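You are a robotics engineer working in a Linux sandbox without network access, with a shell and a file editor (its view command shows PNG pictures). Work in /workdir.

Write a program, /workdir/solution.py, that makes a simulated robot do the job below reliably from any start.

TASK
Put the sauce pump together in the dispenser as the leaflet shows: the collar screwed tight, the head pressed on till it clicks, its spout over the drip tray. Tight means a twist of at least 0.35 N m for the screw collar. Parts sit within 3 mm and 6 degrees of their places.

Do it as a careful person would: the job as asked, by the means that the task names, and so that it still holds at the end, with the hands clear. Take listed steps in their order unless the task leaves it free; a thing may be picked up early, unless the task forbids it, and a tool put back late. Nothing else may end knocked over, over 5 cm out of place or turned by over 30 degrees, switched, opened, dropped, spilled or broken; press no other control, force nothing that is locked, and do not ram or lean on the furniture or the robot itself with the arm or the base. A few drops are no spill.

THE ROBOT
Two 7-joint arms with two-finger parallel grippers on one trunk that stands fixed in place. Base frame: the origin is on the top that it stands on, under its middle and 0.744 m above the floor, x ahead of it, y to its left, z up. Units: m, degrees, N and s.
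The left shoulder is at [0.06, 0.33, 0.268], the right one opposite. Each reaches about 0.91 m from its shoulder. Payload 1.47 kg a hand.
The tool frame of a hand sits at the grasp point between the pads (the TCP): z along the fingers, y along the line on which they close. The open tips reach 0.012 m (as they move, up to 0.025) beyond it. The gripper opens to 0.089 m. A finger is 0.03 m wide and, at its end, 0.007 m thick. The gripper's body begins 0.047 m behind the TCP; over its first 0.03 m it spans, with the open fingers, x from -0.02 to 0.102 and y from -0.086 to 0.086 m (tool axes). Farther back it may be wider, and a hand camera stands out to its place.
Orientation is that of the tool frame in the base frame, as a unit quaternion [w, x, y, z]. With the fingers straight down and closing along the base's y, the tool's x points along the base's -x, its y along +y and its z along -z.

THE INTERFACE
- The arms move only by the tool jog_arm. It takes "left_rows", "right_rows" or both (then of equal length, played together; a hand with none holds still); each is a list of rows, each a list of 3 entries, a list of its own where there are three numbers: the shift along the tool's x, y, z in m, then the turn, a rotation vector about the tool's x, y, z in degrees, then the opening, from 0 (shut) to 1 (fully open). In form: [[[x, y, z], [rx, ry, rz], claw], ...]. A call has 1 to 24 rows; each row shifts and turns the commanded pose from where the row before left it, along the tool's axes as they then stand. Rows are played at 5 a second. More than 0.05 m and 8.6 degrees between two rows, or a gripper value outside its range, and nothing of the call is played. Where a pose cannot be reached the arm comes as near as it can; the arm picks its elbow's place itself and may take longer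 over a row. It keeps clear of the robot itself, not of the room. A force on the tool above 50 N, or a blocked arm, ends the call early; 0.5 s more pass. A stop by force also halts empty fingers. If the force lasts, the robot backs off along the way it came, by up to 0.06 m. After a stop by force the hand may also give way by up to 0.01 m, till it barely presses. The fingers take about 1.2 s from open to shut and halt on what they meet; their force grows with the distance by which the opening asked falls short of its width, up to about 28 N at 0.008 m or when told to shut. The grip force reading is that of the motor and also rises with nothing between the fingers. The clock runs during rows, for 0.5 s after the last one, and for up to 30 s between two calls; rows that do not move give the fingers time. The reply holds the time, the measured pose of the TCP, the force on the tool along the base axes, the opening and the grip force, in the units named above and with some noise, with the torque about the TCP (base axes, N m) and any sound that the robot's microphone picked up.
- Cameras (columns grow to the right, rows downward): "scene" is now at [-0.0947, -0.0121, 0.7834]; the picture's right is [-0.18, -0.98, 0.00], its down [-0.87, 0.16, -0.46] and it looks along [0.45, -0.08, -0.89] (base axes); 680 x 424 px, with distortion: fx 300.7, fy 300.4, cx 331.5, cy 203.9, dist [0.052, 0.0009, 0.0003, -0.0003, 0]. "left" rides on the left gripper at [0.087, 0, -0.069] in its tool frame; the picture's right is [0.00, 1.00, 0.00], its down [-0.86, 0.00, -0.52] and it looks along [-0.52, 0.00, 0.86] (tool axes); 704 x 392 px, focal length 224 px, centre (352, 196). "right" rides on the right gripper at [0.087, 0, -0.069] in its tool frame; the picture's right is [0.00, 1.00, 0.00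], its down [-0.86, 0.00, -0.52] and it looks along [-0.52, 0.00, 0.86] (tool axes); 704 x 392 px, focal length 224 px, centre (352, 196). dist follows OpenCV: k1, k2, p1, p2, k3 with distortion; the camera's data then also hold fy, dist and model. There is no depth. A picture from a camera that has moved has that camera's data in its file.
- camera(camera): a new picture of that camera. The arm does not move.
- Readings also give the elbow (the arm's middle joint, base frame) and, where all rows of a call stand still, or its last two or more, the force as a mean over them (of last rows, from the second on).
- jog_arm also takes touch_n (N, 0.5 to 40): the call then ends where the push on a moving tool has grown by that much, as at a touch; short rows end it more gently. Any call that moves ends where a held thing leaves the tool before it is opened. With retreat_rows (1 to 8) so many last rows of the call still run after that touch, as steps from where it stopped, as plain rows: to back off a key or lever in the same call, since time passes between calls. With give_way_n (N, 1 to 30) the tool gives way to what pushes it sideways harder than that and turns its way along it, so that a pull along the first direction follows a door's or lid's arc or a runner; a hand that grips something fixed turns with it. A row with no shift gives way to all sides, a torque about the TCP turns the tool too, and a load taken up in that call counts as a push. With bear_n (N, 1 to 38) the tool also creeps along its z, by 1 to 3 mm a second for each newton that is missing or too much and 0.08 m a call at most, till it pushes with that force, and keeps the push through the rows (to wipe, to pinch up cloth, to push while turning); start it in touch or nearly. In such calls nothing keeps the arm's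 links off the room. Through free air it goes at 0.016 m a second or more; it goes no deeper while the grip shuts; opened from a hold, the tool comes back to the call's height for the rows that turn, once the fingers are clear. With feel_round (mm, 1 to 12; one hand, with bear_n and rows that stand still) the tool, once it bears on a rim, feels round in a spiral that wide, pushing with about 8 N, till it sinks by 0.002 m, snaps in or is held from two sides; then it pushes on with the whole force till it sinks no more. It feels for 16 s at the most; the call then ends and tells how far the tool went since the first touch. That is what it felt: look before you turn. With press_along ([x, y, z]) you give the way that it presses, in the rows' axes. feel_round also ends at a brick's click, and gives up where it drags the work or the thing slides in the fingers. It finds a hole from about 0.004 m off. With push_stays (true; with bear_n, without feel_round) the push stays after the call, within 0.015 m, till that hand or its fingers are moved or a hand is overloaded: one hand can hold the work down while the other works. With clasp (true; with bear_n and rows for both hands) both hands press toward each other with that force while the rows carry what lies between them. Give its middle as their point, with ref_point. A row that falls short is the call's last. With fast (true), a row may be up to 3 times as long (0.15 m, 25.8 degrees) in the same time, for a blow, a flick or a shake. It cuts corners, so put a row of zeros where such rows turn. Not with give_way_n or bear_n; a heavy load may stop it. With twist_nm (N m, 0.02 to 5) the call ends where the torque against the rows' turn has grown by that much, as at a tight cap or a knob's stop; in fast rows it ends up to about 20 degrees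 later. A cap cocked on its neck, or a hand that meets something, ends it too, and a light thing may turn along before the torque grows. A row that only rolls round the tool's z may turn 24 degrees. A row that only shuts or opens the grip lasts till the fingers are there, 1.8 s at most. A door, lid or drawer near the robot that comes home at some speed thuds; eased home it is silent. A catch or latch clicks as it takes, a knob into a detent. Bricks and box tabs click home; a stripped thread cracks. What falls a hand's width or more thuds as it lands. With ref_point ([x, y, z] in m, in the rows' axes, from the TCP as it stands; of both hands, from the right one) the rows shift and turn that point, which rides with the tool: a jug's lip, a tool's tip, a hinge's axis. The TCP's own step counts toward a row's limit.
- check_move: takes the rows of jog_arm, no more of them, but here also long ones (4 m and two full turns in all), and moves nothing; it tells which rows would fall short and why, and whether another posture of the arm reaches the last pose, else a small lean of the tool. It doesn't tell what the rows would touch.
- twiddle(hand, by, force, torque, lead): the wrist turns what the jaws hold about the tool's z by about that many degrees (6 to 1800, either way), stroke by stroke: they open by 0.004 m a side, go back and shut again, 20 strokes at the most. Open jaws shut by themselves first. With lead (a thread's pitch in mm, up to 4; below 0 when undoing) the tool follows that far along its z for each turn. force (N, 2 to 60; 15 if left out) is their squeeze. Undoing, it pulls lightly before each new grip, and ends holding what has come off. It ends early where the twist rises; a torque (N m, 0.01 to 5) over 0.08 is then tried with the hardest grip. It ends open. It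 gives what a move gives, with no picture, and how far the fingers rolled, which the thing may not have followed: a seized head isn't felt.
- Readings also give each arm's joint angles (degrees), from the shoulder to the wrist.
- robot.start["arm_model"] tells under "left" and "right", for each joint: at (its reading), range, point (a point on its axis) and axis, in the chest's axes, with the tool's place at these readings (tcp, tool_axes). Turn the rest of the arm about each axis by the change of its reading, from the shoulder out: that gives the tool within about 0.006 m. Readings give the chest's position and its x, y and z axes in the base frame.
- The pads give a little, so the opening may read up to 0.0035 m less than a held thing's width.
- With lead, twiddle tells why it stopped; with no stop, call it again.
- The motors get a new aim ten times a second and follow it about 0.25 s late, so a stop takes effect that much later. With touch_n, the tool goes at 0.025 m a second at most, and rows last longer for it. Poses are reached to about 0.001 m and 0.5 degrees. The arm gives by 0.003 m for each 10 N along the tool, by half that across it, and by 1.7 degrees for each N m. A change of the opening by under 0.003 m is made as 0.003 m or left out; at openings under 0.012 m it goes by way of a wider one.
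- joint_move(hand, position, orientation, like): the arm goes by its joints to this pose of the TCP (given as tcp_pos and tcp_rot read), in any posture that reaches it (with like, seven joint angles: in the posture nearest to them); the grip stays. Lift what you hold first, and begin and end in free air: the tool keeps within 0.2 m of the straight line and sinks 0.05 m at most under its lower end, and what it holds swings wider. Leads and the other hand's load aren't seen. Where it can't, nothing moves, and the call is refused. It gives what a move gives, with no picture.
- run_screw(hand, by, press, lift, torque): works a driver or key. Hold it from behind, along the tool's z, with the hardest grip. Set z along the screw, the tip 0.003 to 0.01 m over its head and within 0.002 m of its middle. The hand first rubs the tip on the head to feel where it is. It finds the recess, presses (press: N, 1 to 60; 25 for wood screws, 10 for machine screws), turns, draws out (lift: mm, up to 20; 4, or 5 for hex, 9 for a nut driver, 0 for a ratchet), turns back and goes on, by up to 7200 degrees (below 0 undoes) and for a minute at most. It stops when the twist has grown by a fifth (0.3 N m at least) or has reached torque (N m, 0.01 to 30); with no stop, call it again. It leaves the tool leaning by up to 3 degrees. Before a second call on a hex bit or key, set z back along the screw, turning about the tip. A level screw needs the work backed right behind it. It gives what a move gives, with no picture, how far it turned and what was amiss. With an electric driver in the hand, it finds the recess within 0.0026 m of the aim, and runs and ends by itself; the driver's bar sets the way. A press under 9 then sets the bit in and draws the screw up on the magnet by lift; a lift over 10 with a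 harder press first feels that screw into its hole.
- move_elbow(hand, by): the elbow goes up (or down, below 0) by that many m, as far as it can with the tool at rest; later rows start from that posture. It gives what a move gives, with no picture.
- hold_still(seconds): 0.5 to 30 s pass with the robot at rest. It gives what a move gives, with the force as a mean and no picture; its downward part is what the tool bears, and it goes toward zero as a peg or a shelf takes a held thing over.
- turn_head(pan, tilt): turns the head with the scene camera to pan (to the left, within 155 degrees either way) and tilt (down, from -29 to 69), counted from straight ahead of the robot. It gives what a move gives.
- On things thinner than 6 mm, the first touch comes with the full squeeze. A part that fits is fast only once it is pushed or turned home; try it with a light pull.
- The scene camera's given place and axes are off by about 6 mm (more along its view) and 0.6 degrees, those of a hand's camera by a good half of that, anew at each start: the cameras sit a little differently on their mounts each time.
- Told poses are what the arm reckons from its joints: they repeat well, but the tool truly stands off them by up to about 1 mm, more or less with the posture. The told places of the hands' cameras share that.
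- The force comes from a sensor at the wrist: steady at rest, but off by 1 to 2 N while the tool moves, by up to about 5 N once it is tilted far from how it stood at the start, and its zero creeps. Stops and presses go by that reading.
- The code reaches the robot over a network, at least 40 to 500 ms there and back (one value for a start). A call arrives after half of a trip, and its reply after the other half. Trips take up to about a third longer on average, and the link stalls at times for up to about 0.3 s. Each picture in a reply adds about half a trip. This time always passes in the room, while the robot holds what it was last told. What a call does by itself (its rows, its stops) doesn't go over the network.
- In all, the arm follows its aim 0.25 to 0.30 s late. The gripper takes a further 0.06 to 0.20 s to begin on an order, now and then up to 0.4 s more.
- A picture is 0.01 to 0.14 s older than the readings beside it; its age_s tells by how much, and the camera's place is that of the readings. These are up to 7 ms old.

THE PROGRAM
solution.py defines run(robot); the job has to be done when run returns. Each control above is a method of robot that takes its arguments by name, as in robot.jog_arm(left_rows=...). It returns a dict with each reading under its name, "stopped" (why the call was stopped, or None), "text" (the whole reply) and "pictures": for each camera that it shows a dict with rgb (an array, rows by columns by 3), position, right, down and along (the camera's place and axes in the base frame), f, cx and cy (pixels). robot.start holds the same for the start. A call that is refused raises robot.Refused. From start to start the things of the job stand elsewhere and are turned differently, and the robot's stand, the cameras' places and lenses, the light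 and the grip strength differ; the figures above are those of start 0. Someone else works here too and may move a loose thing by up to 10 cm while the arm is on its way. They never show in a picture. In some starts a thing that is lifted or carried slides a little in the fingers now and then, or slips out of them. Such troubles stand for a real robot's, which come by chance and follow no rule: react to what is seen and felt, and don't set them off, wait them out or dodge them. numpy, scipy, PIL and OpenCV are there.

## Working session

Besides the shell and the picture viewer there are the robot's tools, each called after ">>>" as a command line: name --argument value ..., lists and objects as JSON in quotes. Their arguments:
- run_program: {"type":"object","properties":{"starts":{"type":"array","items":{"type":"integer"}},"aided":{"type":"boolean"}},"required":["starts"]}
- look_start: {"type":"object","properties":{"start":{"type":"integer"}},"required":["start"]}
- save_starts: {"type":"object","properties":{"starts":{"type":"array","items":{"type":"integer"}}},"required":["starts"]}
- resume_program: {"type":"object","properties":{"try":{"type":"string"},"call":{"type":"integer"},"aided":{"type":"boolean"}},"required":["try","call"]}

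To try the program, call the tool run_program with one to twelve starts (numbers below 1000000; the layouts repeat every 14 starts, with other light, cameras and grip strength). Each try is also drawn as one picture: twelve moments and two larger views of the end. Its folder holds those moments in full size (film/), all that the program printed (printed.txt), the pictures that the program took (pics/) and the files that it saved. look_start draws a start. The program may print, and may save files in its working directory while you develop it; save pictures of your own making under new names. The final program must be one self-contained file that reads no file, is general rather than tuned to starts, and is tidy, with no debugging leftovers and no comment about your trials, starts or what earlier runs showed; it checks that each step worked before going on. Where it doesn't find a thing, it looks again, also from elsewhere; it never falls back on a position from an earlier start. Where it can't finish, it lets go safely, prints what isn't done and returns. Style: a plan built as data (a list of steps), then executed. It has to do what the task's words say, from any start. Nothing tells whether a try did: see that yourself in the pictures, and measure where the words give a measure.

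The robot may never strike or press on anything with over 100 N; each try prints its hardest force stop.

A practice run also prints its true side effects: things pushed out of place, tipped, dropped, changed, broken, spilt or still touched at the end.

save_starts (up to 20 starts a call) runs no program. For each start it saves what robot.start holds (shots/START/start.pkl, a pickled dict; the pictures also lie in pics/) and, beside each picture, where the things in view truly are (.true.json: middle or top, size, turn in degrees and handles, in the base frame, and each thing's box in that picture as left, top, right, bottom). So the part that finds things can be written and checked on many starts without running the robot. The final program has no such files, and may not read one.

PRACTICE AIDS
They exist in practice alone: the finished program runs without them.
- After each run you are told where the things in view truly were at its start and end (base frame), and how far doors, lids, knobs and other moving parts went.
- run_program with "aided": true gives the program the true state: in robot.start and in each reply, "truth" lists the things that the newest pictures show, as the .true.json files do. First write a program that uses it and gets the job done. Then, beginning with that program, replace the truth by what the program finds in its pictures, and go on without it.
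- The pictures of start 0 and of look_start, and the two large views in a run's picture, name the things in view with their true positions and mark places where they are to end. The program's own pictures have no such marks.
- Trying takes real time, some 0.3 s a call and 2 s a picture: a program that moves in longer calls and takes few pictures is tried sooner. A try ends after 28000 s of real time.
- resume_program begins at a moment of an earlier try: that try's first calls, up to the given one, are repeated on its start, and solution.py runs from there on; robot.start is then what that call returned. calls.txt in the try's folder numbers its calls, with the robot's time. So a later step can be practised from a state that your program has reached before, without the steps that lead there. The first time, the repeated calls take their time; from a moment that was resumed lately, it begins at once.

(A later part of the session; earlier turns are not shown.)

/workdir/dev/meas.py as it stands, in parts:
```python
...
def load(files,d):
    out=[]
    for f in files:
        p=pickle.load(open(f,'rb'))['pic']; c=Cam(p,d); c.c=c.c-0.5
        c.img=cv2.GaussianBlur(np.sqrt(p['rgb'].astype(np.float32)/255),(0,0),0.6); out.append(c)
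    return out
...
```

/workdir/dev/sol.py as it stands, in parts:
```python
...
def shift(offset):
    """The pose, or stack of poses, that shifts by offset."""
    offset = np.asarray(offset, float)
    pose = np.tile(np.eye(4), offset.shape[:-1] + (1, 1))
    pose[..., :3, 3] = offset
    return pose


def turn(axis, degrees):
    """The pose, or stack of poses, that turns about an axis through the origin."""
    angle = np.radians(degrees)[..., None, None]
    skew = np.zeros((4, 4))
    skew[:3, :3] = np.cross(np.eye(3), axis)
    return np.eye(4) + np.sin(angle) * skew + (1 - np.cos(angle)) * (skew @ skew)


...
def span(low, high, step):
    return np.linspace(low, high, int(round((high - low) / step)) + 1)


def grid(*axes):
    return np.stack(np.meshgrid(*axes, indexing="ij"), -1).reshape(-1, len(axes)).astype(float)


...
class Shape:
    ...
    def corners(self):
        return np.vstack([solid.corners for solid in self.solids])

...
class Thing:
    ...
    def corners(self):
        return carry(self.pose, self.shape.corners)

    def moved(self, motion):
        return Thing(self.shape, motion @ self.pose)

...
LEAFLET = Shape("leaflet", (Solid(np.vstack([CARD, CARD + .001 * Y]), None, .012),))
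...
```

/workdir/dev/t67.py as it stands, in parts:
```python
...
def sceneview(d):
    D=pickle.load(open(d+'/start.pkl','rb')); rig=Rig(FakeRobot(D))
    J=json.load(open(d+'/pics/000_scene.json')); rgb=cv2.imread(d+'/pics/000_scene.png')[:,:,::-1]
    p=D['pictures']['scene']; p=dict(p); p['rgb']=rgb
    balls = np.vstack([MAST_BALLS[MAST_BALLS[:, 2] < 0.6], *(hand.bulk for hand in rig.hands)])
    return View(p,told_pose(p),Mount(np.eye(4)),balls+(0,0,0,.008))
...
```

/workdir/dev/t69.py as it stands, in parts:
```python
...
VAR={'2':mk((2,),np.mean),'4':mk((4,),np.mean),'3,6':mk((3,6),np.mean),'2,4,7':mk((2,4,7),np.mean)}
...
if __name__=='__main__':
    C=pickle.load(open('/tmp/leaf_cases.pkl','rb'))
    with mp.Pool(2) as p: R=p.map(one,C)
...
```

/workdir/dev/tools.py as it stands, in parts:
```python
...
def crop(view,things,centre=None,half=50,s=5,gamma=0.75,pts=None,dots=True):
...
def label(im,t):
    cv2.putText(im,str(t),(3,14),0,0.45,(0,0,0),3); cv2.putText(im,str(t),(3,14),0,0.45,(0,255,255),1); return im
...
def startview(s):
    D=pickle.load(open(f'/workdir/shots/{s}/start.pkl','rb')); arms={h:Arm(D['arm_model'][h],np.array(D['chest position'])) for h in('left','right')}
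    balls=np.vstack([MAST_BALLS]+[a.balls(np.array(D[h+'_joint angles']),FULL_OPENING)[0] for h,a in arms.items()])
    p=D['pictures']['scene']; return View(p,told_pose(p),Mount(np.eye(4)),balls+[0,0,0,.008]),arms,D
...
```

```bash
cd /workdir; cat src/85_pump.py; grep -h "glide\|travel" runs/0[34]*/log.txt | grep -v "None$" | sed 's/.*q \[[^]]*\]//' | sed 's/[0-9.]\+/N/g' | cut -c1-70 | sort | uniq -c | sort -rn | head -20
```

```text
# ---------------------------------------------------------------- working at the pump

NUDGES = np.vstack([IN_PLACE, circle(0, 0.0012, 4), carry(turn(Z, 45), circle(0, 0.0024, 4))])
PUSH_STEP = 0.002
YIELD = 0.0004  # m sideways for each N in a step, since the arm bends aside as it pushes
GRIPPED_PUSH, HARDEST_PUSH = 22, 42  # N
PITCH = 0.003
SNUG, TIGHT = 0.3, 0.55  # N m
HOVER = 0.05
LEEWAY = 0.0035  # how high a part may seem to stand when it is home
SHOWING = {BARREL: Shape("barrel", BARREL.solids[2:], BARREL.rims),
           PLUNGER: Shape("plunger", PLUNGER.solids[1:])}
# Parts that show only down the bore: circles (height, radius), the first bright, the rest dull.
GLEAMS = {BALL: ((.0615, .003), (.056, .0068)),
          SPRING: ((.105, .0096), (.105, .0076), (.105, .0114))}
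# The least gleam or likeness at which a part counts as seen on the pump.
LEAST_SIGN = {BARREL: .36, BALL: .18, SPRING: .05, PLUNGER: .22, COLLAR: .325, RING: .2, HEAD: .27}


def over_pump(room, height, spins=SPINS, aside=0.0):
    """Tool poses that point down at a height over the dispenser's plate."""
    return room.dispenser.pose @ shift(height * Z) @ DOWN @ turn(Z, spins) @ shift(-aside * X)


def take_stance(rig, poses, lift, width, dislike=0):
    """Brings the hand that is best placed to the top of the lift over one of the poses."""
    options = []
    for hand in rig.ready:
        costs, postures = hand.approaches(poses, lift * Z, width)
        costs += dislike + 0.02 * sweep(postures, hand.posture)
        options.append((costs.min(), hand, postures[costs.argmin()]))
    cost, hand, posture = min(options, key=lambda option: option[0])
    if not np.isfinite(cost):
        raise Setback("no hand can get over the pump")
    hand.back_off()
    hand.open_to(width)
    hand.visit(posture)
    return hand


def sight_dispenser(room, view, *screens):
    """Fits the dispenser to a close view, so that it stands right for the hand in this posture."""
    view.cover([*screens, *room.pump], 0.001)
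    before = room.dispenser  #dbg
    room.dispenser = align(room.dispenser, [view], slack(.002, .002, .001, rz=0.3))
    log("   dispenser", ((room.dispenser.middle - before.middle) * 1000).round(1), support(room.dispenser, [view]))  #dbg
    view.uncover()


def regard(hand):
    """Looks whether the part has slid in the fingers, and where the dispenser is."""
    TAG[0] = "hand " + hand.load.shape.name  #dbg
    view = hand.look()
    slides = span(-0.002, 0.016, 0.0005)
    scores = likeness(carried(hand), [view], -slides[:, None] * Z)
    if scores.max() > 1.7 * max(scores[slides < 0.003].max(), 0.1):
        hand.load = carried(hand).moved(inverse(hand.pose) @ shift(-slides[scores.argmax()] * Z))
        log("   SLID", slides[scores.argmax()], scores.max())  #dbg
    log("   in hand", wrong(carried(hand), hand.pose), hand.width)  #dbg
    sight_dispenser(hand.rig.room, view, carried(hand))


def foot_height(hand):
    """How high over the dispenser's plate the held part's foot is."""
    return hand.rig.room.dispenser.local(carried(hand).pose[:3, 3])[2]


def on_axis(room, pose, height):
    """The pose, moved onto the pump's axis at a height."""
    return frame(pose[:3, :3], carry(room.dispenser.pose, height * Z[None])[0])


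def lowest_foot(hand, part):
    """How low the part's foot can go before the fingertips near what is under them."""
    tips = carry(hand.pose, fingers(round(hand.width, 3)).corners)
    room_below = hand.rig.room.dispenser.local(tips)[:, 2].min() - part.ledge - 0.002
    return foot_height(hand) - room_below


def sink(hand, start, goal):
    """Lowers the held part till its foot is at the goal or rests; yields where it scrapes."""
    plate, zero = hand.rig.room.dispenser.pose[2, 3], hand.reading("force")

    def at(height):
        return shift((plate + height - start[2, 3]) * Z) @ start

    for _ in range(10):
        stopped = bring(hand, at(max(goal, foot_height(hand) - 0.04)), touch_n=TOUCH)
        sideways = (hand.reading("force") - zero) * (1, 1, 0)
        if foot_height(hand) < goal + 0.0015 or (stopped and np.linalg.norm(sideways) < 1.5):
            return
        if stopped:
            start = shift(0.0007 * unit(sideways)) @ start
            bring(hand, at(foot_height(hand)))


def lower_in(hand, part):
    """Lowers the part along the pump's axis till it rests, nudging it if it catches on a rim."""
    for nudge in NUDGES:
        above = shift(nudge) @ on_axis(hand.rig.room, hand.errand.place, part.entry + 0.004)
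        bring(hand, above, 0.015, touch_n=2 * TOUCH)
        goal = max(lowest_foot(hand, part), part.seat - 0.002)
        sink(hand, above, goal)
        log("   lowered to", round(foot_height(hand), 4), "of", goal, part.engaged)  #dbg
        if foot_height(hand) < max(part.engaged, goal + 0.0015):
            return
        bring(hand, shift(0.004 * Z) @ carried(hand).pose)
    raise Setback(f"the {part.shape.name} does not go in")


def push_down(hand, part, way, hardest):
    """Pushes the part down that way to its seat in small steps that yield sideways; eases off."""
    rig, start, zero = hand.rig, hand.pose, hand.reading("force")
    asked, force, gone = np.zeros(3), np.zeros(3), 0.0
    for _ in range(int((way + 0.045) / PUSH_STEP)):
        drift = (hand.pose - start)[:3, 3]
        step = (YIELD * np.clip(force, -4, 4) - drift / 3) * (1, 1, 0) - PUSH_STEP * Z
        stopped = hand.play([shift(step @ start[:3, :3])])
        asked, force = asked + step, hand.reading("force") - zero
        before, gone = gone, start[2, 3] - hand.pose[2, 3]
        log("   push", (asked * 1000).round(1), round(gone, 4), "of", round(way, 4), force, hand.reading("ft_torque"), ((hand.pose - start)[:2, 3] * 1000).round(1), round(180 - lean(hand.pose), 1), stopped, PROBE[0](hand))  #dbg
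        if stopped:
            return
        halted = gone > way - 0.002 and gone - before < 0.3 * PUSH_STEP
        home = rig.clicked if part.shape is HEAD else halted
        if home or gone > way + 0.003 or force[2] > hardest:
            break
    hand.play([shift(((hand.pose - start)[:3, 3] - asked) / 2 @ start[:3, :3])] * 2)


def gleam(room, view, circles):
    """How much brighter a good arc of the first circle in the bore shows than the others."""
    brightness = np.log(view.tone.mean(2) + 0.02)
    offsets = patch(0.0015, 0.0005)[:, None]
    bright, *dull = (view.read(brightness, carry(room.dispenser.pose, circle(*ring)) + offsets)[0]
                     for ring in circles)
    return np.quantile(bright - np.max(dull, axis=0), 0.75, axis=1).max()


def seen_on_pump(room, part, view):
    """The pose in the dispenser in which the view shows the part, if it does."""
    if part.shape in GLEAMS:
        contrast = gleam(room, view, GLEAMS[part.shape])
        log("   inspect", part.shape.name, round(contrast, 2), wrong(part.seated(room)))  #dbg
        return shift(part.seat * Z) if contrast > LEAST_SIGN[part.shape] else None
    yaws = span(0, 358, 2) if part.shape is HEAD else [0]
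    things = [Thing(SHOWING.get(part.shape, part.shape), part.seated(room).pose @ turn(Z, yaw))
              for yaw in yaws]
    play = 0.005 if part.shape is HEAD else 0.001
    offsets = grid(span(-play, play, 0.001), span(-0.004, 0.016, 0.0005)) @ [view.pose[:3, 0], Z]
    thing, score = search(things, [view], offsets, likeness)
    log("   inspect", part.shape.name, round(score, 2), fmt(inverse(part.seated(room).pose) @ thing.pose), wrong(Thing(part.shape, thing.pose)))  #dbg
    return inverse(room.dispenser.pose) @ thing.pose if score > LEAST_SIGN[part.shape] else None


def inspect(rig, part):
    """Looks whether and how the part sits on the pump; from other sides too unless it is home."""
    room, heights, dislike = rig.room, [], 0
    TAG[0] = "check " + part.shape.name  #dbg
    if part.shape in GLEAMS:
        poses = over_pump(room, 0.175, aside=0.087)  # the camera looks straight down the bore
    else:
        poses = over_pump(room, part.seat + part.shape.height + 0.06)
    for _ in range(3):
        hand = take_stance(rig, poses, 0.01, 0.06, dislike)
        view = hand.look()
        sight_dispenser(room, view)
        pose = seen_on_pump(room, part, view)
        if pose is not None:
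            heights.append(pose[2, 3])
            room.fitted[part.shape] = frame(pose[:3, :3], np.mean(heights) * Z)
            if len(heights) > 1 or proud(room, part) <= LEEWAY:
                return
        dislike = dislike + 3 * np.exp(2 * poses[:, :3, 0] @ hand.pose[:3, 0])
    if not heights and room.fitted.pop(part.shape, None) is not None:
        room.lost[part.shape] = room.dispenser.middle


def proud(room, part):
    """How far the part stands above its seat."""
    return room.fitted[part.shape][2, 3] - part.seat


def put_in(rig, part):
    """Fetches the part and lowers it into or onto the pump; a push fit is pushed home."""
    hand = fetch(rig, part)
    regard(hand)
    rig.clicked = False
    lower_in(hand, part)
    if part.shape in (PLUNGER, HEAD):
        push_down(hand, part, foot_height(hand) - part.seat, GRIPPED_PUSH)
    rig.room.fitted[part.shape] = shift(foot_height(hand) * Z)
    let_go(hand)


def grasp_on_pump(hand, height, depth):
    """Comes straight down over the pump till the tool is at a height; the last depth by touch."""
    room = hand.rig.room
    TAG[0] = "over pump"  #dbg
    sight_dispenser(room, hand.look())
    upright = turn(Z, heading(-hand.pose[:3, 0])) @ DOWN
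    hand.glide(on_axis(room, upright, height + depth))
    hand.glide(on_axis(room, upright, height), touch_n=TOUCH)
    if room.dispenser.local(hand.pose[:3, 3])[2] > height + 0.004:
        raise Setback("the fingers met something over the pump")


def press_home(rig, part):
    """Presses the part down to its seat with the tips of the shut fingers, and looks again."""
    room = rig.room
    home = part.seat + part.shape.height + fingertip(0)
    above = home + max(proud(room, part), 0) + 0.003
    hand = take_stance(rig, over_pump(room, above), HOVER, 0)
    grasp_on_pump(hand, above, 0.008)
    push_down(hand, part, room.dispenser.local(hand.pose[:3, 3])[2] - home, HARDEST_PUSH)
    inspect(rig, part)


def aim_spout(rig):
    """Turns the head on the pump till its spout is over the middle of the drip tray."""
    room, part = rig.room, PARTS[HEAD]
    askew = heading(room.fitted[HEAD][:3, 0])
    height = part.seat + HEAD.height - part.depth + fingertip(part.width)
    hand = take_stance(rig, over_pump(room, height, ACROSS_SPOUT - askew), HOVER, part.opening)
    grasp_on_pump(hand, height, part.depth + 0.004)
    hand.open_to(0)
    count = int(abs(askew) / 4) + 1
    hand.play([turn(Z, askew / count)] * count, twist_nm=SNUG)
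    hand.open_to(part.opening)
    hand.back_off()


def longest_stroke(hand, poses, width):
    """The postures above the longest run of the poses through which the wrist alone can roll."""
    costs, postures = hand.approaches(poses, HOVER * Z, width)
    usable = np.isfinite(costs) & (abs(postures[:, 6]) < 105)
    best = run = []
    for k in 2 * list(range(len(poses))):
        joined = run and usable[k] and sweep(postures[k], run[-1]) < 8
        run = run + [postures[k]] if joined else [postures[k]] * int(usable[k])
        best = max(best, run, key=len)
    return best


def twist_on(hand):
    """Turns the gripped collar on in small steps; tells whether it has become tight."""
    for _ in range(12):
        hand.play([turn(Z, 1.5)])
        log("   twist", hand.reading("ft_torque"))  #dbg
        if hand.reading("ft_torque")[2] > TIGHT:
            return True
    return False


def screw(hand, stroke, limit):
    """Turns the collar in strokes till the twist rises; tells how far it turned. Ends gripping."""
    rows, turned = int(abs(stroke) / 5), 0.0
    row = shift(PITCH * stroke / rows / 360 * Z) @ turn(Z, stroke / rows)
    while True:
        hand.open_to(0)
        start = heading(hand.pose[:3, 0])
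        stopped = hand.play([row] * rows, twist_nm=SNUG if stroke > 0 else 3 * TIGHT)
        rolled = wrap(start - heading(hand.pose[:3, 0]) - stroke / 2) + stroke / 2
        turned += abs(rolled)
        log("   turned", round(turned), hand.rig.room.dispenser.local(hand.pose[:3, 3]), hand.posture.round(), hand.reading("force"), hand.reading("ft_torque"), stopped, hand.rig.reply.get("heard"))  #dbg
        if (stopped and stroke > 0 and twist_on(hand)) or turned > limit:
            return turned
        hand.open_to(PARTS[COLLAR].opening)
        hand.play([turn(Z, -rolled / 12)] * 12)


def tighten(rig, part):
    """Screws the collar down till it takes the twist that is asked, and checks that it sits low."""
    room = rig.room
    way = max(proud(room, part), 0)
    height = part.seat + COLLAR.height - part.depth + fingertip(part.width)
    poses = over_pump(room, height)
    strokes = [(longest_stroke(hand, poses, part.opening), hand) for hand in rig.ready]
    strokes = [(postures, hand) for postures, hand in strokes if len(postures) > 2]
    if not strokes:
        raise Setback("no hand has room to turn the collar")
    postures, hand = max(strokes, key=lambda entry: min(len(entry[0]), 9)
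                         - 0.02 * sweep(entry[0][0], entry[1].posture))
    stroke = SPINS[1] * (len(postures) - 1)
    log("   stroke", hand.name, stroke)  #dbg
    hand.back_off()
    hand.open_to(part.opening)
    hand.visit(*postures)
    grasp_on_pump(hand, height + way, part.depth + 0.004)
    needed = 360 * way / PITCH
    turned = screw(hand, stroke, needed + 450)
    tight = hand.reading("ft_torque")[2] > 0.8 * TIGHT
    cocked = tight and turned < needed - 450
    if cocked:
        screw(hand, -max(min(stroke, turned), 15), turned + 45)
    hand.open_to(part.opening)
    hand.back_off()
    inspect(rig, part)
    if cocked or not tight or COLLAR not in room.fitted or proud(room, part) > LEEWAY:
        raise Setback("the collar has not come down tight")
   3613   
    171  stopped in row N (right hand): the force on the tool changed 
    114  stopped in row N (left hand): the force on the tool changed  
      1  stopped in row N (left hand): the arm was blocked; the comma 
      1  stopped in row N (left hand): the arm was blocked (forearm o 
      1  stopped in row N (left hand): the arm was blocked (forearm  
      1    travel right [N  N -N N  N  N  N] [ N   N -N  N  N  -N  N ] refused
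      1    travel right [ N -N   N  N   N N  N] [ N  N   N   N   N -N  -N] ref
      1    travel right [ N -N   N  N   N N  N] [ -N  N   N   N   N -N  -N] re
      1    travel right [ N  N  -N N  N  N N] [-N  -N   N -N -N  N -N] refused
      1    travel right [ N  N  -N N  N  N N] [ N    N -N  -N  N    N  -N] ref
      1    travel right [ N  N  -N N  N  N N] [ -N  -N  -N -N  -N  N  -N] refu
      1    travel left [ N -N   N  N   N N -N] [ -N  N  -N  N   N -N   N] refu
      1    travel left [ N -N   N  N   N N -N] [ -N  N    N  N   N -N  -N] ref
      1    travel left [ N -N   N  N   N N  -N] [  N  N   N  N  -N -N  -N] ref
```

```bash
cd /workdir; grep -h "blocked" runs/*/log.txt | cut -c1-330; grep -l "blocked" runs/*/log.txt; grep -h "refused" runs/0[34]*/log.txt | sed 's/.*refused/refused/' | cut -c1-200 | sort | uniq -c; grep -h -o "stopped in row.*" runs/0*/log.txt | sed 's/[0-9.]\+/N/g; s/left\|right/H/' | cut -c1-100 | sort | uniq -c | sort -rn | head -20
```

```text
   glide [-59.5  -3.7  36.8] off [ 0.9 11.8 10.5] [-0.2 -0.2  1.2] F [-0.5 -0.5  0.1] q [ 62.  42.   2. 135. -54. -57.   1.] stopped in row 3 (left hand): the arm was blocked; the comma 
   glide [-79.7   2.1  48.8] off [ 7.6 -4.3 86.3] [-1.7 -2.7 -0.1] F [-1.8  1.5  0.7] q [  18.   62.   34.   52.   -0.  122. -145.] stopped in row 3 (left hand): the arm was blocked (forearm o 
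   glide [-86.4   3.4  65.8] off [ 14.7 -10.1  99.4] [-3.3 -5.   0.4] F [-1.8  1.1  0.5] q [  18.   62.   34.   53.   -1.  118. -146.] stopped in row 12 (left hand): the arm was blocked (forearm  
runs/035_start181/log.txt
runs/042_start262/log.txt
      9 refused: it found no way there; nothing moved
      9 refused: it found no way there; nothing moved.
    256 stopped in row N (H hand): the force on the tool changed 
    185 stopped in row N (H hand): the force on the tool changed  
     71 stopped in row N (H hand): the torque grew by the amount asked; the commanded pose is now the measur
      9 stopped in row N (H hand): the held thing left the tool; the commanded pose is now the measured one 
      1 stopped in row N (H hand): the force on the tool passed its limit at N N (the readings are from afte
      1 stopped in row N (H hand): the force on the tool changed by as much as was asked; the commanded pose
      1 stopped in row N (H hand): the arm was blocked; the comma 
      1 stopped in row N (H hand): the arm was blocked (forearm o 
      1 stopped in row N (H hand): the arm was blocked (forearm  
```

```bash
cd /workdir; grep -n -B12 -A22 "blocked" runs/042_start262/log.txt | cut -c1-230 | head -70
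```

```text
209-   glide [39.3  0.1 49.8] off [-0.  -0.4 -1.1] [ 0.2  0.2 -0.1] F [-0.8  0.2  0. ] q [73. 51.  3. 70.  7. 96. 14.]  
210-   picture 29 left pick plunger t=274 cpu=71
211-   review plunger 0.45 [-0.   0.1 -0.2] ('err', [-0.2, 0.6, -1.2], 'lean 97.7/98', '')
212-   glide [ 6.1 -0.1  8.6] off [-0.2  0.4  0.2] [0.2 0.1 0.2] F [-0.8  0.4  0. ] q [73. 51.  3. 71.  7. 94. 14.]  
213-   glide [16.6  0.1 20.6] off [ 0.2 -0.1 -1.1] [0.2 0.1 0.2] F [-0.8  0.6 -0.1] q [73. 54.  3. 71.  7. 92. 14.]  
214-   gripped plunger 0.0115 28.0 [-0.5  0.5  0.7]
215-   picture 30 left grip plunger t=280 cpu=71
216-   glide [-7.3 -0.1 -9.5] off [ 0.2  0.  -0.9] [-0. -0. -0.] F [-0.5  0.5 -0.8] q [73. 52.  3. 71.  7. 93. 14.]  
217-   glide [-53.6  -0.4 -69.8] off [ 0.2  0.6 -0.3] [ 0.   0.4 -0.5] F [-0.6  0.2 -0.7] q [ 73.  46.   2.  68.   8. 103.  15.]  
218-   travel left [ 65.  33.   0.  56.   4. 128.   7.] [-0.9  0.1  1.6 -0.3 -0.5  0.3  0.2] None
219-   travel left [ 41.  48.  17.  54.   3. 126. -69.] [ 0.3  0.4 -0.3 -0.7  0.2  0.5  0. ] None
220-   travel left [  19.   63.   32.   53.    2.  124. -145.] [-0.9 -0.5  1.6  0.4 -0.7 -0.4  0.1] None
221:   glide [-79.7   2.1  48.8] off [ 7.6 -4.3 86.3] [-1.7 -2.7 -0.1] F [-1.8  1.5  0.7] q [  18.   62.   34.   52.   -0.  122. -145.] stopped in row 3 (left hand): the arm was blocked (forearm o 
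222:   glide [-86.4   3.4  65.8] off [ 14.7 -10.1  99.4] [-3.3 -5.   0.4] F [-1.8  1.1  0.5] q [  18.   62.   34.   53.   -1.  118. -146.] stopped in row 12 (left hand): the arm was blocked (forearm  
223-   HEARD thud
224-   glide [22.3  4.8  3.3] off [-0.1  0.  -0.4] [ 0.1 -0.  -0.1] F [-1.8  1.1  0.8] q [  15.   56.   35.   62.    0.  116. -146.]  
225-errand plunger left True 2.0 tilt 0 lean 6 [ 45.   1.   0. 130.  -2.  44.   2.] [ 63.   3.  -0. 116.  -0.  62.  -5.]
226-   travel left [ 25.  38.  23.  84.  -1.  92. -97.] [-0.6  0.4  0.9 -0.2 -0.5  0.4  0.7] None
227-   travel left [ 35.  19.  12. 107.  -1.  68. -47.] [-1.2  0.1  1.5 -0.1 -0.5  0.2  0.6] None
228-   travel left [ 45.   1.   0. 130.  -2.  44.   2.] [-9.  -0.1  9.   0.1  0.   0.1 -0.1] None
229-   picture 31 left pick plunger t=303 cpu=73
230-   review plunger 0.12 [3.2 0.4 0. ] ('err', [-60.2, 56.0, 23.7], 'lean 6.0/98', '')
231-   sought plunger 0 0.24 [0.3436 0.0574 0.0287]
232-   sought plunger 97 0.39 [ 0.4611 -0.063   0.005 ]
233->> Trying to push the plunger into the barrel: the plunger is not where it was.
234-   travel left [45. 18.  0. 98. -0. 64. 90.] [-3.2 -0.   3.7  0.1 -1.4 -0.1  1.1] None
235-   picture 32 left pick plunger t=308 cpu=75
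236-   sought plunger 0 0.29 [0.3676 0.172  0.0287]
237-   sought plunger 97 0.31 [ 0.5099 -0.0622  0.005 ]
238-   travel left [ 20. -10.   0.  90.   0. 100.  91.] [ 1.9  0.  -1.6  0.  -0.3  0.   0.3] None
239-   travel right [ 64. -26.  -0. 106.  -0. 100. -96.] [-1.4  0.4  0.8 -0.3  0.5  0.4 -0.5] None
240-   travel right [ 66.  -1.   0. 122.   0.  59. -69.] [-6.8  0.   6.9  0.  -0.  -0.2  0.2] None
241-   picture 33 right pick plunger t=317 cpu=77
242-   sought plunger 0 0.27 [ 0.6453 -0.1117  0.0286]
243-   sought plunger 97 0.25 [0.3164 0.1061 0.005 ]
244-   travel right [ 41.  -5.   3. 126.   0.  59.  -1.] [ 4.1  0.  -4.2 -0.1 -0.3  0.   0.2] None
```

```bash
cd /workdir; grep -n -B8 -A8 "blocked" runs/035_start181/log.txt | cut -c1-230; cat /tmp/bash_jobs.1000/5685b11da9c8/stdout
```

```text
362-DONE screw the collar tight t=622
363-errand TEST portion ring left False 12.6 60.000000000362945
364-   travel left [ 47.   0.  16. 118.   0.  61. -45.] [-0.1 -0.1  0.1  0.1  0.1 -0.1  0.1] None
365-   travel left [ 57.   5.   9. 131. -26.  10. -10.] [-7.   0.2  7.  -0.4 -2.2  0.6  1.9] None
366-   travel left [ 67.   9.   2. 144. -52. -41.  24.] [-4.  -0.   4.4  0.3  0.9  0.4 -0.9] None
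367-   travel left [ 71.  28.   0. 145. -36. -54.   5.] [-2.6  0.   2.6  0.1  0.1  0.6 -1.4] None
368-   picture 52 left check collar t=643 cpu=91
369-   review portion ring 0.62 [-0.2 -1.4 -0.6] ('err', [0.2, 0.1, -0.8], 'lean 180.0/0', '')
370:   glide [-59.5  -3.7  36.8] off [ 0.9 11.8 10.5] [-0.2 -0.2  1.2] F [-0.5 -0.5  0.1] q [ 62.  42.   2. 135. -54. -57.   1.] stopped in row 3 (left hand): the arm was blocked; the comma 
371-   picture 53 left check collar t=648 cpu=91
372-   review portion ring 0.61 [-0.2  0.1 -0. ] ('err', [0.0, 0.2, -0.8], 'lean 180.0/0', '')
373-   glide [-13.3  -2.7  20. ] off [ 0.2  0.1 -0.4] [0.  0.  0.1] F [-0.7 -0.2  0.4] q [ 64.  46.   4. 134. -45. -58.  -2.]  
374-   glide [-16.6   0.1   9.8] off [ 0.4 -0.1  2.6] [0.  0.  0.1] F [-0.4 -0.3  0.8] q [ 64.  50.   4. 133. -44. -60.  -4.] stopped in row 1 (left hand): the force on the tool changed  
375-   gripped portion ring 0.0248 28.3 [-0.3 -0.5  1.7]
376-   picture 54 left grip portion ring t=654 cpu=91
377-   glide [10.4  0.  -6. ] off [-0.2  0.2 -0.5] [ 0. -0.  0.] F [-0.3 -0.2  0.4] q [ 64.  47.   4. 134. -45. -59.  -3.]  
378-   glide [ 76.2   0.1 -44. ] off [-0.7  0.   0.6] [ 0.  -0.  -0.1] F [-0.2 -0.4  0.4] q [ 60.  30.   6. 139. -52. -51.   7.]  
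```

```bash
cd /workdir; cat src/70_errands.py
```

```text
# ---------------------------------------------------------------- choosing grasps

FINGER_PLAY = 0.014  # how much wider than a part the fingers come down
SPINS = span(0, 345, 15)
ACROSS_SPOUT, ALONG_SPOUT = np.array([-20, 0, 20, 160, 180, 200]), (-98, -82, 82, 98)
OVER_SPOUT = 0.009  # how deep the head can be gripped from any side
TILTS = np.array([0, 10, 20, 30, 45, 60])  # of the fingers against a part's axis
LIFT, SHOVE = 0.1, 0.06
EASY = 4  # an errand that costs less is not worth bettering


@dataclass(frozen=True)
class Part:
    """How a part is held and where it goes.  Heights are above the dispenser's plate."""
    shape: Shape
    width: float  # where it is gripped
    depth: float  # how far the fingertips go below its top
    entry: float  # the height of its foot where it meets the pump
    engaged: float  # the height of its foot below which it has surely gone in
    seat: float  # the height of its foot when it is in place
    ledge: float  # the height of what is then under the fingertips
    tilt: float = 60  # how far the fingers may slant when they put it in
    by_foot: bool = False  # whether it is held by its foot rather than by its top
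    by_ends: bool = False  # whether it is held between its two ends
    shoved: bool = False  # whether it is only pushed along with shut fingers

    @property
    def opening(self):
        return 0 if self.shoved else self.width + FINGER_PLAY

    @property
    def inverted(self):
        return replace(self, by_foot=True, width=np.ptp(self.shape.solids[0].corners[:, 0]))

    @property
    def end(self):
        """The frame, in the part's own, in which the end that is held is the top."""
        return shift(self.shape.height * Z) @ turn(X, 180) if self.by_foot else np.eye(4)

    def seated(self, room, rise=0.0):
        return Thing(self.shape, room.dispenser.pose @ shift((self.seat + rise) * Z))

    def grasp(self, spin, tilt, lying=False):
        """The tool's pose in the part's frame, and how far the fingertips stay above its foot."""
        side, angle = (1 if tilt >= 0 else -1), np.radians(abs(tilt))
        aside, depth = min(0.015 * np.cos(angle), 0.002 / max(np.tan(angle), 1e-6)), self.depth
        if lying:
            depth -= 0.0025 * (self.shape is HEAD)  # one finger has to stop short of the spout
            more = max(-0.005, 0.03 * np.cos(angle) - self.width / 2 + 0.0015) - aside
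            aside, depth = aside + more, depth + max(more, 0) * np.tan(angle)
        corner = shift((side * aside, 0, self.shape.height - depth))
        pad = shift((side * 0.015, 0, -fingertip(self.width)))
        tool = self.end @ turn(Z, spin) @ corner @ DOWN @ turn(Y, tilt) @ pad
        return tool, self.shape.height - depth

    def grasps(self, pose, tilt):
        """The grasps at a tilt in which the fingers close level on the part in a pose."""
        if self.by_ends:
            axle = shift(self.shape.height / 2 * Z) @ turn(Z, heading(pose[2]) + tilt)
            short = max(0.015 * np.sin(np.radians(abs(tilt))) - 0.007, -0.003)
            back = shift(-(fingertip(self.width) + short) * Z)
            return axle @ turn(X, (90, -90)) @ turn(Y, -90) @ back
        pose = pose @ self.end
        if abs(lean(pose) - abs(tilt)) > 70:
            spins = []
        elif lean(pose) > 45:
            spins = [heading(-pose[2]) + (180 if tilt > 0 else 0)]
        elif self.shape is HEAD and self.depth > OVER_SPOUT:
            spins = ALONG_SPOUT if self.by_foot and tilt else ACROSS_SPOUT
        else:
            spins = SPINS
        lying = lean(pose) > 45 or (self.by_foot and tilt != 0)  # now, or where it is set down
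        return np.array([self.grasp(spin, tilt, lying)[0] for spin in spins])


@dataclass
class Errand:
    """One hand's way of taking a part from where it is to a place."""
    cost: float
    hand: Hand
    part: Part
    thing: Thing
    grasp: np.ndarray  # the tool in the part's frame
    lift: np.ndarray  # from the grasp to where the hand hovers
    departure: np.ndarray  # the posture in which it hovers there
    place: np.ndarray = None  # the part's pose where it is let go
    arrival: np.ndarray = None  # the posture in which it hovers over that


def gaps_along(room, thing, ways):
    """The gap between a part and what is round it, at ten stages of each of the straight ways."""
    balls = filling(thing.shape)
    balls[:, :3] = carry(thing.pose, balls[:, :3])
    robot = np.vstack([MAST_BALLS, *(foot.pose[:, 3] * (1, 1, 0, 0) + capsule(*LINKS[0][1:])
                                     for foot in room.feet)])
    stages = ways[:, None, None] * span(0.1, 1, 0.1)[:, None, None]
    path = balls + np.pad(stages, [(0, 0)] * 3 + [(0, 1)])
    gap = room.distance(path[..., :3], [thing.shape]) - path[..., 3]
    return np.minimum(gap, gaps(path, robot)).min(2)


def way_out(room, thing):
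    """The lift, as upright as may be, on which a part keeps clear of what is round it."""
    lifts = patch(0.04, 0.02) + LIFT * Z
    cramp = np.exp(-gaps_along(room, thing, lifts) / 0.004).sum(1)
    return lifts[np.argmin(cramp + 20 * np.linalg.norm(lifts[:, :2], axis=1))]


def blindness(hand, thing, poses):
    """The share of a part that other things hide from the camera of a hand in each pose."""
    others = [other for other in hand.rig.room.things if other.shape is not thing.shape
              and other.distance(thing.middle[None])[0] < 0.11]
    points = carry(thing.pose, thing.shape.corners[::7])
    eyes = np.repeat((poses @ hand.mount.pose)[:, :3, 3], len(points), axis=0)
    hidden = np.zeros(len(eyes), bool)
    for other in others:
        hidden |= other.hides(np.tile(points, (len(poses), 1)), eyes)
    return hidden.reshape(len(poses), -1).mean(1)


def takings(hand, part, thing, tilt):
    """A hand's ways to take the part with the fingers at a tilt."""
    return ways_down(hand, part, thing, part.grasps(thing.pose, tilt))


def ways_down(hand, part, thing, grasps):
    """A hand's ways of coming down to the grasps, as errands with no end yet."""
    if len(grasps) == 0:
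        return []
    lift = way_out(hand.rig.room, thing)
    costs, departures = hand.approaches(thing.pose @ grasps, lift, part.opening)
    slant = 180 - lean(thing.pose @ grasps)
    costs += 3 * blindness(hand, thing, shift(0.03 * Z) @ thing.pose @ grasps) + (slant / 25) ** 2
    costs += 0.002 * sweep(departures, hand.posture)
    return [Errand(cost, hand, part, thing, grasp, lift, departure)
            for cost, grasp, departure in zip(costs, grasps, departures) if np.isfinite(cost)]


def completed(errands, places, rise):
    """The best of one hand's errands when they end at one of the places."""
    if not errands:
        return None
    hand, part = errands[0].hand, errands[0].part
    if part.shape is not HEAD and not part.shoved:
        places = (places[:, None] @ turn(Z, SPINS)).reshape(-1, 4, 4)
    poses = places[:, None] @ np.array([errand.grasp for errand in errands])
    where, which = np.nonzero((abs(poses[..., 2, 1]) < 0.1) & (poses[..., 2, 2] < 0))
    _, first, alike = np.unique(poses[where, which].round(4) + 0.0, True, True, axis=0)
    if len(first) == 0:
        return None
    costs, arrivals = hand.approaches(poses[where, which][first], rise * Z, part.opening)
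    costs, arrivals = costs[alike.ravel()], arrivals[alike.ravel()]
    costs += np.array([errand.cost for errand in errands])[which]
    costs += 0.002 * sweep(arrivals, np.array([errand.departure for errand in errands])[which])
    best = costs.argmin()
    if not np.isfinite(costs[best]):
        return None
    return replace(errands[which[best]], cost=costs[best], place=places[where[best]],
                   arrival=arrivals[best])


def either_way(thing):
    """The thing; if it lies and its ends are alike, also the same thing end for end."""
    if lean(thing.pose) < 45 or thing.shape not in (SPRING, RING):
        return [thing]
    return [thing, Thing(thing.shape, thing.pose @ PARTS[thing.shape].inverted.end)]


def cheapest(errands):
    return min(filter(None, errands), key=lambda errand: errand.cost, default=None)


def best_errand(rig, part, thing, ending, steepest):
    """The cheapest errand for a part, steeper tilts being tried only while they may pay."""
    best = None
    for tilt in sorted({*TILTS, *-TILTS}, key=abs):
        if abs(tilt) > steepest or (best and best.cost < EASY + (tilt / 12) ** 2):
            break
        places, rise = ending(part.grasp(0, tilt, lean(thing.pose) > 45)[1])
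        best = cheapest([best, *(completed(takings(hand, part, variant, tilt), places, rise)
                                 for hand in rig.ready for variant in either_way(thing))])
    return best


def errand_to_pump(rig, part, thing):
    """The best way to take the part straight to the dispenser, if there is one."""
    def ending(free_length):
        foot = max(part.seat, part.ledge + 0.0025 - free_length)
        return part.seated(rig.room, foot - part.seat).pose[None], part.entry + 0.03 - foot

    return best_errand(rig, part, thing, ending, part.tilt)


def errand_to_spot(rig, part, thing, spot):
    """The best way to stand the part upright on a spot, if there is one."""
    places = shift(spot) @ turn(Z, span(0, 315, 45) if part.shape is HEAD else [0])
    return best_errand(rig, part, thing, lambda _: (places, LIFT), 60)


def free_spots(rig, thing):
    """Some roomy spots on the counter, those that both hands reach well first."""
    spots = rig.room.cells(0.05, border=0.08)
    raised = np.c_[spots + 0.06 * Z, np.zeros(len(spots))]
    robot = np.vstack([MAST_BALLS, *(hand.column for hand in rig.hands)])
    free = rig.room.distance(spots + 0.01 * Z, [thing.shape])
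    spots = spots[(free > 0.06) & (gaps(raised, robot) > 0.1)]
    costs = np.linalg.norm(spots - 0.38 * X, axis=1)
    costs += 0.4 * np.linalg.norm(spots - thing.middle, axis=1)
    return spots[np.argsort(costs)[:24:3]]


def errand_to_stand(rig, part, thing):
    """A way to stand the part up where it can be taken to the dispenser, if there is one."""
    best = None
    for spot in free_spots(rig, thing):
        errand = errand_to_spot(rig, part, thing, spot)
        if errand and errand_to_pump(rig, part, Thing(part.shape, errand.place)):
            best = cheapest([best, errand])
            if best.cost < EASY:
                break
    return best


def ways_to_take(rig, parts, thing, tilts):
    """For each hand, its ways to take the thing by any of the holds, tilted to either side."""
    holds = list(itertools.product(parts, either_way(thing), {*tilts, *np.negative(tilts)}))
    return [[errand for hold in holds for errand in takings(hand, *hold)] for hand in rig.ready]


def ways_to_lay(rig, part, thing):
    """Ways to take an awkward part, the plainest first, each with how it is to rest after."""
    if lean(thing.pose) > 135:
        sides = [Thing(part.shape, frame(resting(part.shape, rest).pose[:3, :3], thing.middle))
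                 for rest in FALLEN[part.shape][:-1]]
        yield ways_to_take(rig, [part.inverted], thing, (30, 45, 60)), sides
        yield ways_to_take(rig, [part.inverted], thing, [0]), [thing]
    elif lean(thing.pose) > 45:
        deepest = 0.036 if part.shape in (SPRING, PLUNGER) else part.depth
        holds = [replace(part, depth=depth) for depth in span(part.depth, deepest, 0.006)]
        for tilts in ([90], (75, 105), (60, 120)):
            yield ways_to_take(rig, holds, thing, tilts), [thing]
        if part.shape in (SPRING, COLLAR, RING):
            endwise = replace(part, by_ends=True, width=part.shape.height)
            yield ways_to_take(rig, [endwise], thing, (0, 15, 30, 45)), [thing]
    elif part.shape is HEAD:
        yield ways_to_take(rig, [replace(part, depth=OVER_SPOUT)], thing, TILTS), [thing]


def onward_errand(rig, part, thing, spot):
    """The next step toward the dispenser for a part that lies on a spot, if there is one."""
    if lean(thing.pose) > 135:
        return cheapest(itertools.chain(*ways_to_take(rig, [part.inverted], thing, [45])))
    return errand_to_pump(rig, part, thing) or errand_to_spot(rig, part, thing, spot)


def errand_to_lay(rig, part, thing):
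    """A way to lay an awkward part down where it is easier to take, if there is one."""
    for ways, rests in ways_to_lay(rig, part, thing):
        best, spots = None, free_spots(rig, thing)
        for spot, rest, angle in itertools.product(spots, rests, range(0, 360, 72)):
            laid = settled(rig.room, rest.moved(shift(spot) @ turn(Z, angle) @ shift(-rest.middle)))
            errand = cheapest(completed(way, laid.pose[None], LIFT) for way in ways)
            onward = errand and onward_errand(rig, part, laid, spot)
            if onward:
                best = cheapest([best, replace(errand, cost=errand.cost + onward.cost)])
                if best.cost < cheapest(itertools.chain(*ways)).cost + 2 * EASY:
                    break
        if best:
            return best
    return None


def errand_to_clear(rig, part, thing):
    """A way to take a close neighbour out of the part's way, if there is one."""
    others = [other for other in rig.room.loose.values() if other.shape is not part.shape]
    for other in sorted(others, key=lambda other: other.distance(thing.middle[None])[0]):
        if other.distance(thing.middle[None])[0] < 0.06:
            job = rig, PARTS[other.shape], other
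            errand = errand_to_stand(*job) or errand_to_lay(*job)
            if errand:
                return errand
    return None


def poses_behind(room, thing, way, aside):
    """Tool poses, in the part's frame, with the back of the shut fingers just behind it."""
    ahead, balls = turn(Z, heading(way)), filling(thing.shape)
    x, y, _ = (carry(thing.pose, balls[:, :3]) @ ahead[:3, :3]).T
    line = np.average(y, weights=balls[:, 3] ** 3) + aside
    rear = (x - 1.2 * balls[:, 3])[abs(y - line) < 0.02 + balls[:, 3]].min()
    heel, back, spin = grid(span(-60, 60, 20), (0, 20, 40), (-90, 90)).T
    poses = turn(X, heel) @ turn(Y, -back) @ turn(Z, spin) @ DOWN
    tips = carry(poses, fingers(0).corners)
    places = np.c_[rear - 0.005 - tips[..., 0].max(1),
                   line - (fingertip(0) - 0.008) * poses[:, 1, 2],
                   room.floor(thing.middle) + 0.004 - tips[..., 2].min(1)]
    return inverse(thing.pose) @ ahead @ shift(places) @ poses


def ways_to_room(room, thing):
    """The free level ways that lead a part to where it has more room, the best first."""
    ways = np.vstack([IN_PLACE, circle(0, SHOVE, 16)])
    gap = gaps_along(room, thing.moved(shift(0.002 * Z)), ways)
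    x, y, _ = room.dispenser.local(thing.middle + ways).T
    ease = np.minimum.reduce([gap[:, -1], (DEPTH[1] - x) / 2, (LENGTH[1] - abs(y)) / 2])
    ease += sum(foot.distance(thing.middle + ways, horizon=0.25) for foot in room.feet) / 4
    return [ways[k] for k in np.argsort(-ease)
            if ease[k] > ease[0] and gap[k].min() > min(gap[0, 0], 0) - 0.002]


def errand_to_shove(rig, part, thing):
    """A way to push the part along the counter out of a tight place, if there is one."""
    room, part = rig.room, replace(part, shoved=True)
    for way, aside in itertools.product(ways_to_room(room, thing), (0, -0.012, 0.012)):
        poses = poses_behind(room, thing, way, aside)
        starts = [ways_down(hand, part, thing, poses) for hand in rig.ready]
        room.loose[part.shape] = shoved = thing.moved(shift(way))
        errand = cheapest(completed(start, shoved.pose[None], LIFT) for start in starts)
        room.loose[part.shape] = thing
        if errand:
            return errand
    return None


def next_errand(rig, part):
    """The errand that best gets the part on toward the pump, and whether it gets it there."""
    for way in (errand_to_pump, errand_to_stand, errand_to_lay, errand_to_clear, errand_to_shove):
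        errand = way(rig, part, rig.room.loose[part.shape])
        if errand:
            return errand, way is errand_to_pump
    rig.room.lose(part.shape)
    raise Setback(f"no hand can take the {part.shape.name} where it lies")


LID, NECK, RIM, STEM = .0945, .11, .1245, .1715  # the tops of can, neck, barrel and plunger
PARTS = {part.shape: part for part in (
    Part(BARREL, width=.0384, depth=.011, entry=NECK, engaged=.022, seat=.0175, ledge=NECK),
    Part(BALL, width=.014, depth=.0115, entry=RIM, engaged=.13, seat=.049, ledge=RIM, tilt=45),
    Part(SPRING, width=.022, depth=.012, entry=RIM, engaged=.112, seat=.064, ledge=RIM),
    Part(PLUNGER, width=.012, depth=.028, entry=RIM, engaged=.1225, seat=.106, ledge=RIM, tilt=30),
    Part(COLLAR, width=.0507, depth=.014, entry=STEM, engaged=.111, seat=.1, ledge=LID, tilt=20),
    Part(RING, width=.0243, depth=.011, entry=STEM, engaged=.131, seat=.128, ledge=.128, tilt=20),
    Part(HEAD, width=.0359, depth=.012, entry=STEM, engaged=.174, seat=.16, ledge=.142, tilt=20))}
```

```bash
cd /workdir; grep -n -B7 "did not get down" runs/042_start262/log.txt | grep "glide\|errand\|Trying\|review" | cut -c1-230; grep -c "did not get down" runs/0[34]*/log.txt | grep -v ":0"; grep -h -B1 "gripped" runs/0[34]*/log.txt | grep stopped | cut -c1-170
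```

```text
255-   review plunger 0.36 [0.2 0.7 0. ] ('err', [-1.1, 1.6, -1.0], 'lean 97.7/98', '')
256-   glide [-58.8   0.4  24.9] off [-0.3 -0.8 -1. ] [ 0.4  0.1 -0.5] F [ 0.1  0.8 -0.2] q [ -12.   60.   32.   82.   22.   92. -136.]  
258-   review plunger 0.4 [-0.2  0.1  0. ] ('err', [-1.3, 1.7, -0.9], 'lean 97.7/98', '')
259-   glide [-9.3  1.1  3.9] off [-0.6  1.2  0.9] [-0.  -0.4  0. ] F [ 0.4  1.1 -0.4] q [ -11.   61.   32.   80.   21.   91. -136.]  
260-   glide [-24.9  -0.8   9. ] off [-0.   0.9 25.8] [-0.3 -0.4  0.3] F [ 0.4  1.2 -0.8] q [ -11.   61.   32.   80.   21.   91. -136.] stopped in row 1 (right hand): the force on the tool changed 
261:>> Trying to push the plunger into the barrel: the fingers did not get down to the plunger.
267-   review plunger 0.37 [ 0.1 -0.1 -0. ] ('err', [-1.2, 1.6, -1.0], 'lean 97.7/98', '')
268-   glide [-58.7  -0.5  24.1] off [-0.2 -0.3  0.3] [0.1 0.1 0.1] F [ 0.6  1.  -0.8] q [ -28.   77.   61.   82.   -5.   89. -117.]  
270-   review plunger 0.39 [-0.3 -0.2  0. ] ('err', [-1.5, 1.4, -1.0], 'lean 97.7/98', '')
271-   glide [-10.    0.4   4.2] off [0.1 0.7 0.2] [ 0.1  0.1 -0. ] F [ 0.7  1.2 -1. ] q [ -28.   78.   60.   81.   -6.   88. -118.]  
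272-   glide [-23.9  -0.7   9.5] off [ 0.4 -0.4 18.4] [ 0.2 -0.2 -0.3] F [ 0.6  1.  -0.8] q [ -28.   78.   60.   81.   -6.   88. -118.] stopped in row 2 (right hand): the force on the tool changed 
273:>> Trying to push the plunger into the barrel: the fingers did not get down to the plunger.
280-   review plunger 0.36 [ 0.4  0.6 -0. ] ('err', [-1.1, 2.0, -1.0], 'lean 97.7/98', '')
281-   glide [-58.7  -0.2  24.5] off [-0.4 -0.   0.2] [0.  0.2 0. ] F [ 0.7  1.1 -0.8] q [   9.   55.    3.   79.   41.  101. -147.]  
283-   review plunger 0.37 [-0.4 -0.2  0. ] ('err', [-1.4, 1.8, -1.0], 'lean 97.7/98', '')
284-   glide [-10.6   0.4   3.9] off [-0.4 -0.4 -0.4] [ 0.4 -0.1  0.1] F [ 0.3  1.  -0.8] q [   9.   56.    3.   78.   40.  100. -148.]  
285-   glide [-23.3   0.4   9.4] off [ 1.3 -0.4  8.2] [-0.1 -0.3 -0.1] F [ 0.8  0.8 -0.8] q [   9.   58.    3.   77.   40.   99. -148.] stopped in row 2 (right hand): the force on the tool changed 
286:>> Trying to push the plunger into the barrel: the fingers did not get down to the plunger.
runs/040_start251/log.txt:1
runs/042_start262/log.txt:3
   glide [-2.6 -0.5 15.6] off [-0.6  0.1  2.8] [ 0.  -0.2  0.1] F [-0.2  0.2  0.4] q [102.  26. -29. 120.   8.  44. 129.] stopped in row 1 (left hand): the force on the t
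   glide [-1.7  0.2 15. ] off [ 0.1 -0.   3. ] [ 0.1 -0.  -0.1] F [-0.8  0.1  0.2] q [100.  26. -28. 121.   6.  43. 130.] stopped in row 1 (left hand): the force on the t
   glide [-4.8  0.4 31.9] off [ 0.5 -0.3 -0.2] [ 0.  -0.1 -0. ] F [ 0.1 -0.3  0.5] q [ -7.   1.  -2. 161.  23.  14. -65.] stopped in row 2 (right hand): the force on the 
   glide [ 0.7 -0.3 15. ] off [ 0.4 -0.6  3.6] [0.3 0.1 0. ] F [-0.2  0.4  0.9] q [ 70.  20.   1. 127.  -0.  33. -79.] stopped in row 1 (left hand): the force on the tool
   glide [ 0.   0.6 15.4] off [-0.   0.   3.1] [ 0.  -0.1  0. ] F [ 0.1 -0.1  0.7] q [ 72.  20.  -1. 128.   0.  33. -79.] stopped in row 1 (left hand): the force on the t
   glide [10.7 -0.7 18.4] off [-0.  -0.8  3.8] [-0.1  0.2 -0.2] F [ 0.  -0.3 -0.2] q [ 68.  51.   3.  82. -46.  37. -92.] stopped in row 1 (right hand): the force on the 
   glide [-16.6   0.1   9.8] off [ 0.4 -0.1  2.6] [0.  0.  0.1] F [-0.4 -0.3  0.8] q [ 64.  50.   4. 133. -44. -60.  -4.] stopped in row 1 (left hand): the force on the t
   glide [15.6 -0.2 14.5] off [0.8 0.7 0.8] [0.1 0.3 0.1] F [-0.4 -0.3  1.1] q [ -3.   1.  -1. 164.  39.  56.  13.] stopped in row 1 (left hand): the force on the tool ch
   glide [ 0.6  0.  19.6] off [ 0.4 -0.5  1.8] [-0.2  0.2 -0.1] F [-0.1  0.3  0.7] q [ 72.  34.   1. 106.  -1.  41. -69.] stopped in row 1 (right hand): the force on the 
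   glide [-0.4  0.3 15.6] off [-0.1 -0.5  3. ] [0.1 0.1 0. ] F [-0.2 -0.3  1.3] q [ 70.  20.   1. 127.  -0.  33. -79.] stopped in row 1 (left hand): the force on the tool
```

```bash
sleep 420; cat /tmp/bash_jobs.1000/5685b11da9c8/stdout
```

```text
2 [((-0.02), (0.37), 'tart262'), ((0.01), (0.4), '226'), ((0.01), (0.41), '24'), ((0.01), (0.45), '16'), ((0.02), (0.46), 'tart143'), ((0.03), (0.43), '220'), ((0.04), (0.37), '22'), ((0.04), (0.45), '17')] median 0.17 min true 0.34 max false 0.47199765068989025
4 [((0.03), (0.43), '22'), ((0.04), (0.43), '204'), ((0.05), (0.47), '24'), ((0.06), (0.45), 'tart262'), ((0.06), (0.49), '226'), ((0.07), (0.47), 'tart142'), ((0.08), (0.54), 'tart240'), ((0.08), (0.58), '16')] median 0.19 min true 0.41 max false 0.5310336364306046
3,6 [((-0.0), (0.39), '22'), ((0.02), (0.42), '204'), ((0.06), (0.41), 'tart246'), ((0.06), (0.49), 'tart156'), ((0.09), (0.38), '221'), ((0.09), (0.39), 'tart249'), ((0.09), (0.43), 'tart178'), ((0.1), (0.54), 'tart184')] median 0.18 min true 0.38 max false 0.5024779920003198
2,4,7 [((0.0), (0.39), '22'), ((0.03), (0.4), '204'), ((0.05), (0.46), 'tart156'), ((0.07), (0.34), '221'), ((0.07), (0.39), 'tart246'), ((0.08), (0.4), 'tart178'), ((0.08), (0.48), 'tart240'), ((0.09), (0.4), '226')] median 0.19 min true 0.34 max false 0.4903424312379647
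```

```bash
cd /workdir; cat > dev/t70.py <<'E'
from t69 import *
C=pickle.load(open('/tmp/leaf_cases.pkl','rb')); ims=[]
for c in C:
    key,d,s,l=c
    if str(key).split('start')[-1] not in sys.argv[1:]: continue
    v=startview(key)[0] if isinstance(key,int) else sceneview(key)
    T=Thing(LEAFLET,l); behind = d @ shift((-0.28, 0, -0.003))
    turned = [Thing(LEAFLET, behind @ turn(Z, 90 + angle)) for angle in span(-40, 40, 2.5)]
    offsets = grid(span(-.15, .15, .0075), span(-.24, .24, .0075), [0]) @ behind[:3, :3].T
    sc=np.array([VAR['4'](t,[v],offsets) for t in turned])
    err=np.array([np.linalg.norm(t.corners[None]+offsets[:,None]-T.corners,axis=2).max(1) for t in turned])
    a,b=np.unravel_index(np.where(err>.07,sc,-1).argmax(),sc.shape); F=turned[a].moved(shift(offsets[b]))
    ims.append(label(crop(v,[F],centre=(340,150),half=(260,150),s=1),'%s false %.2f true %.2f err %.0f'%(str(key)[-4:],sc[a,b],sc[err<.035].max(),err[a,b]*1000)))
cv2.imwrite('v/a.png',np.vstack([np.hstack(ims[k:k+3]) for k in range(0,len(ims)//3*3,3)]))
E
python dev/t70.py 22 204 24 226 16 143 142 240 220
```

```text
(no output)
```

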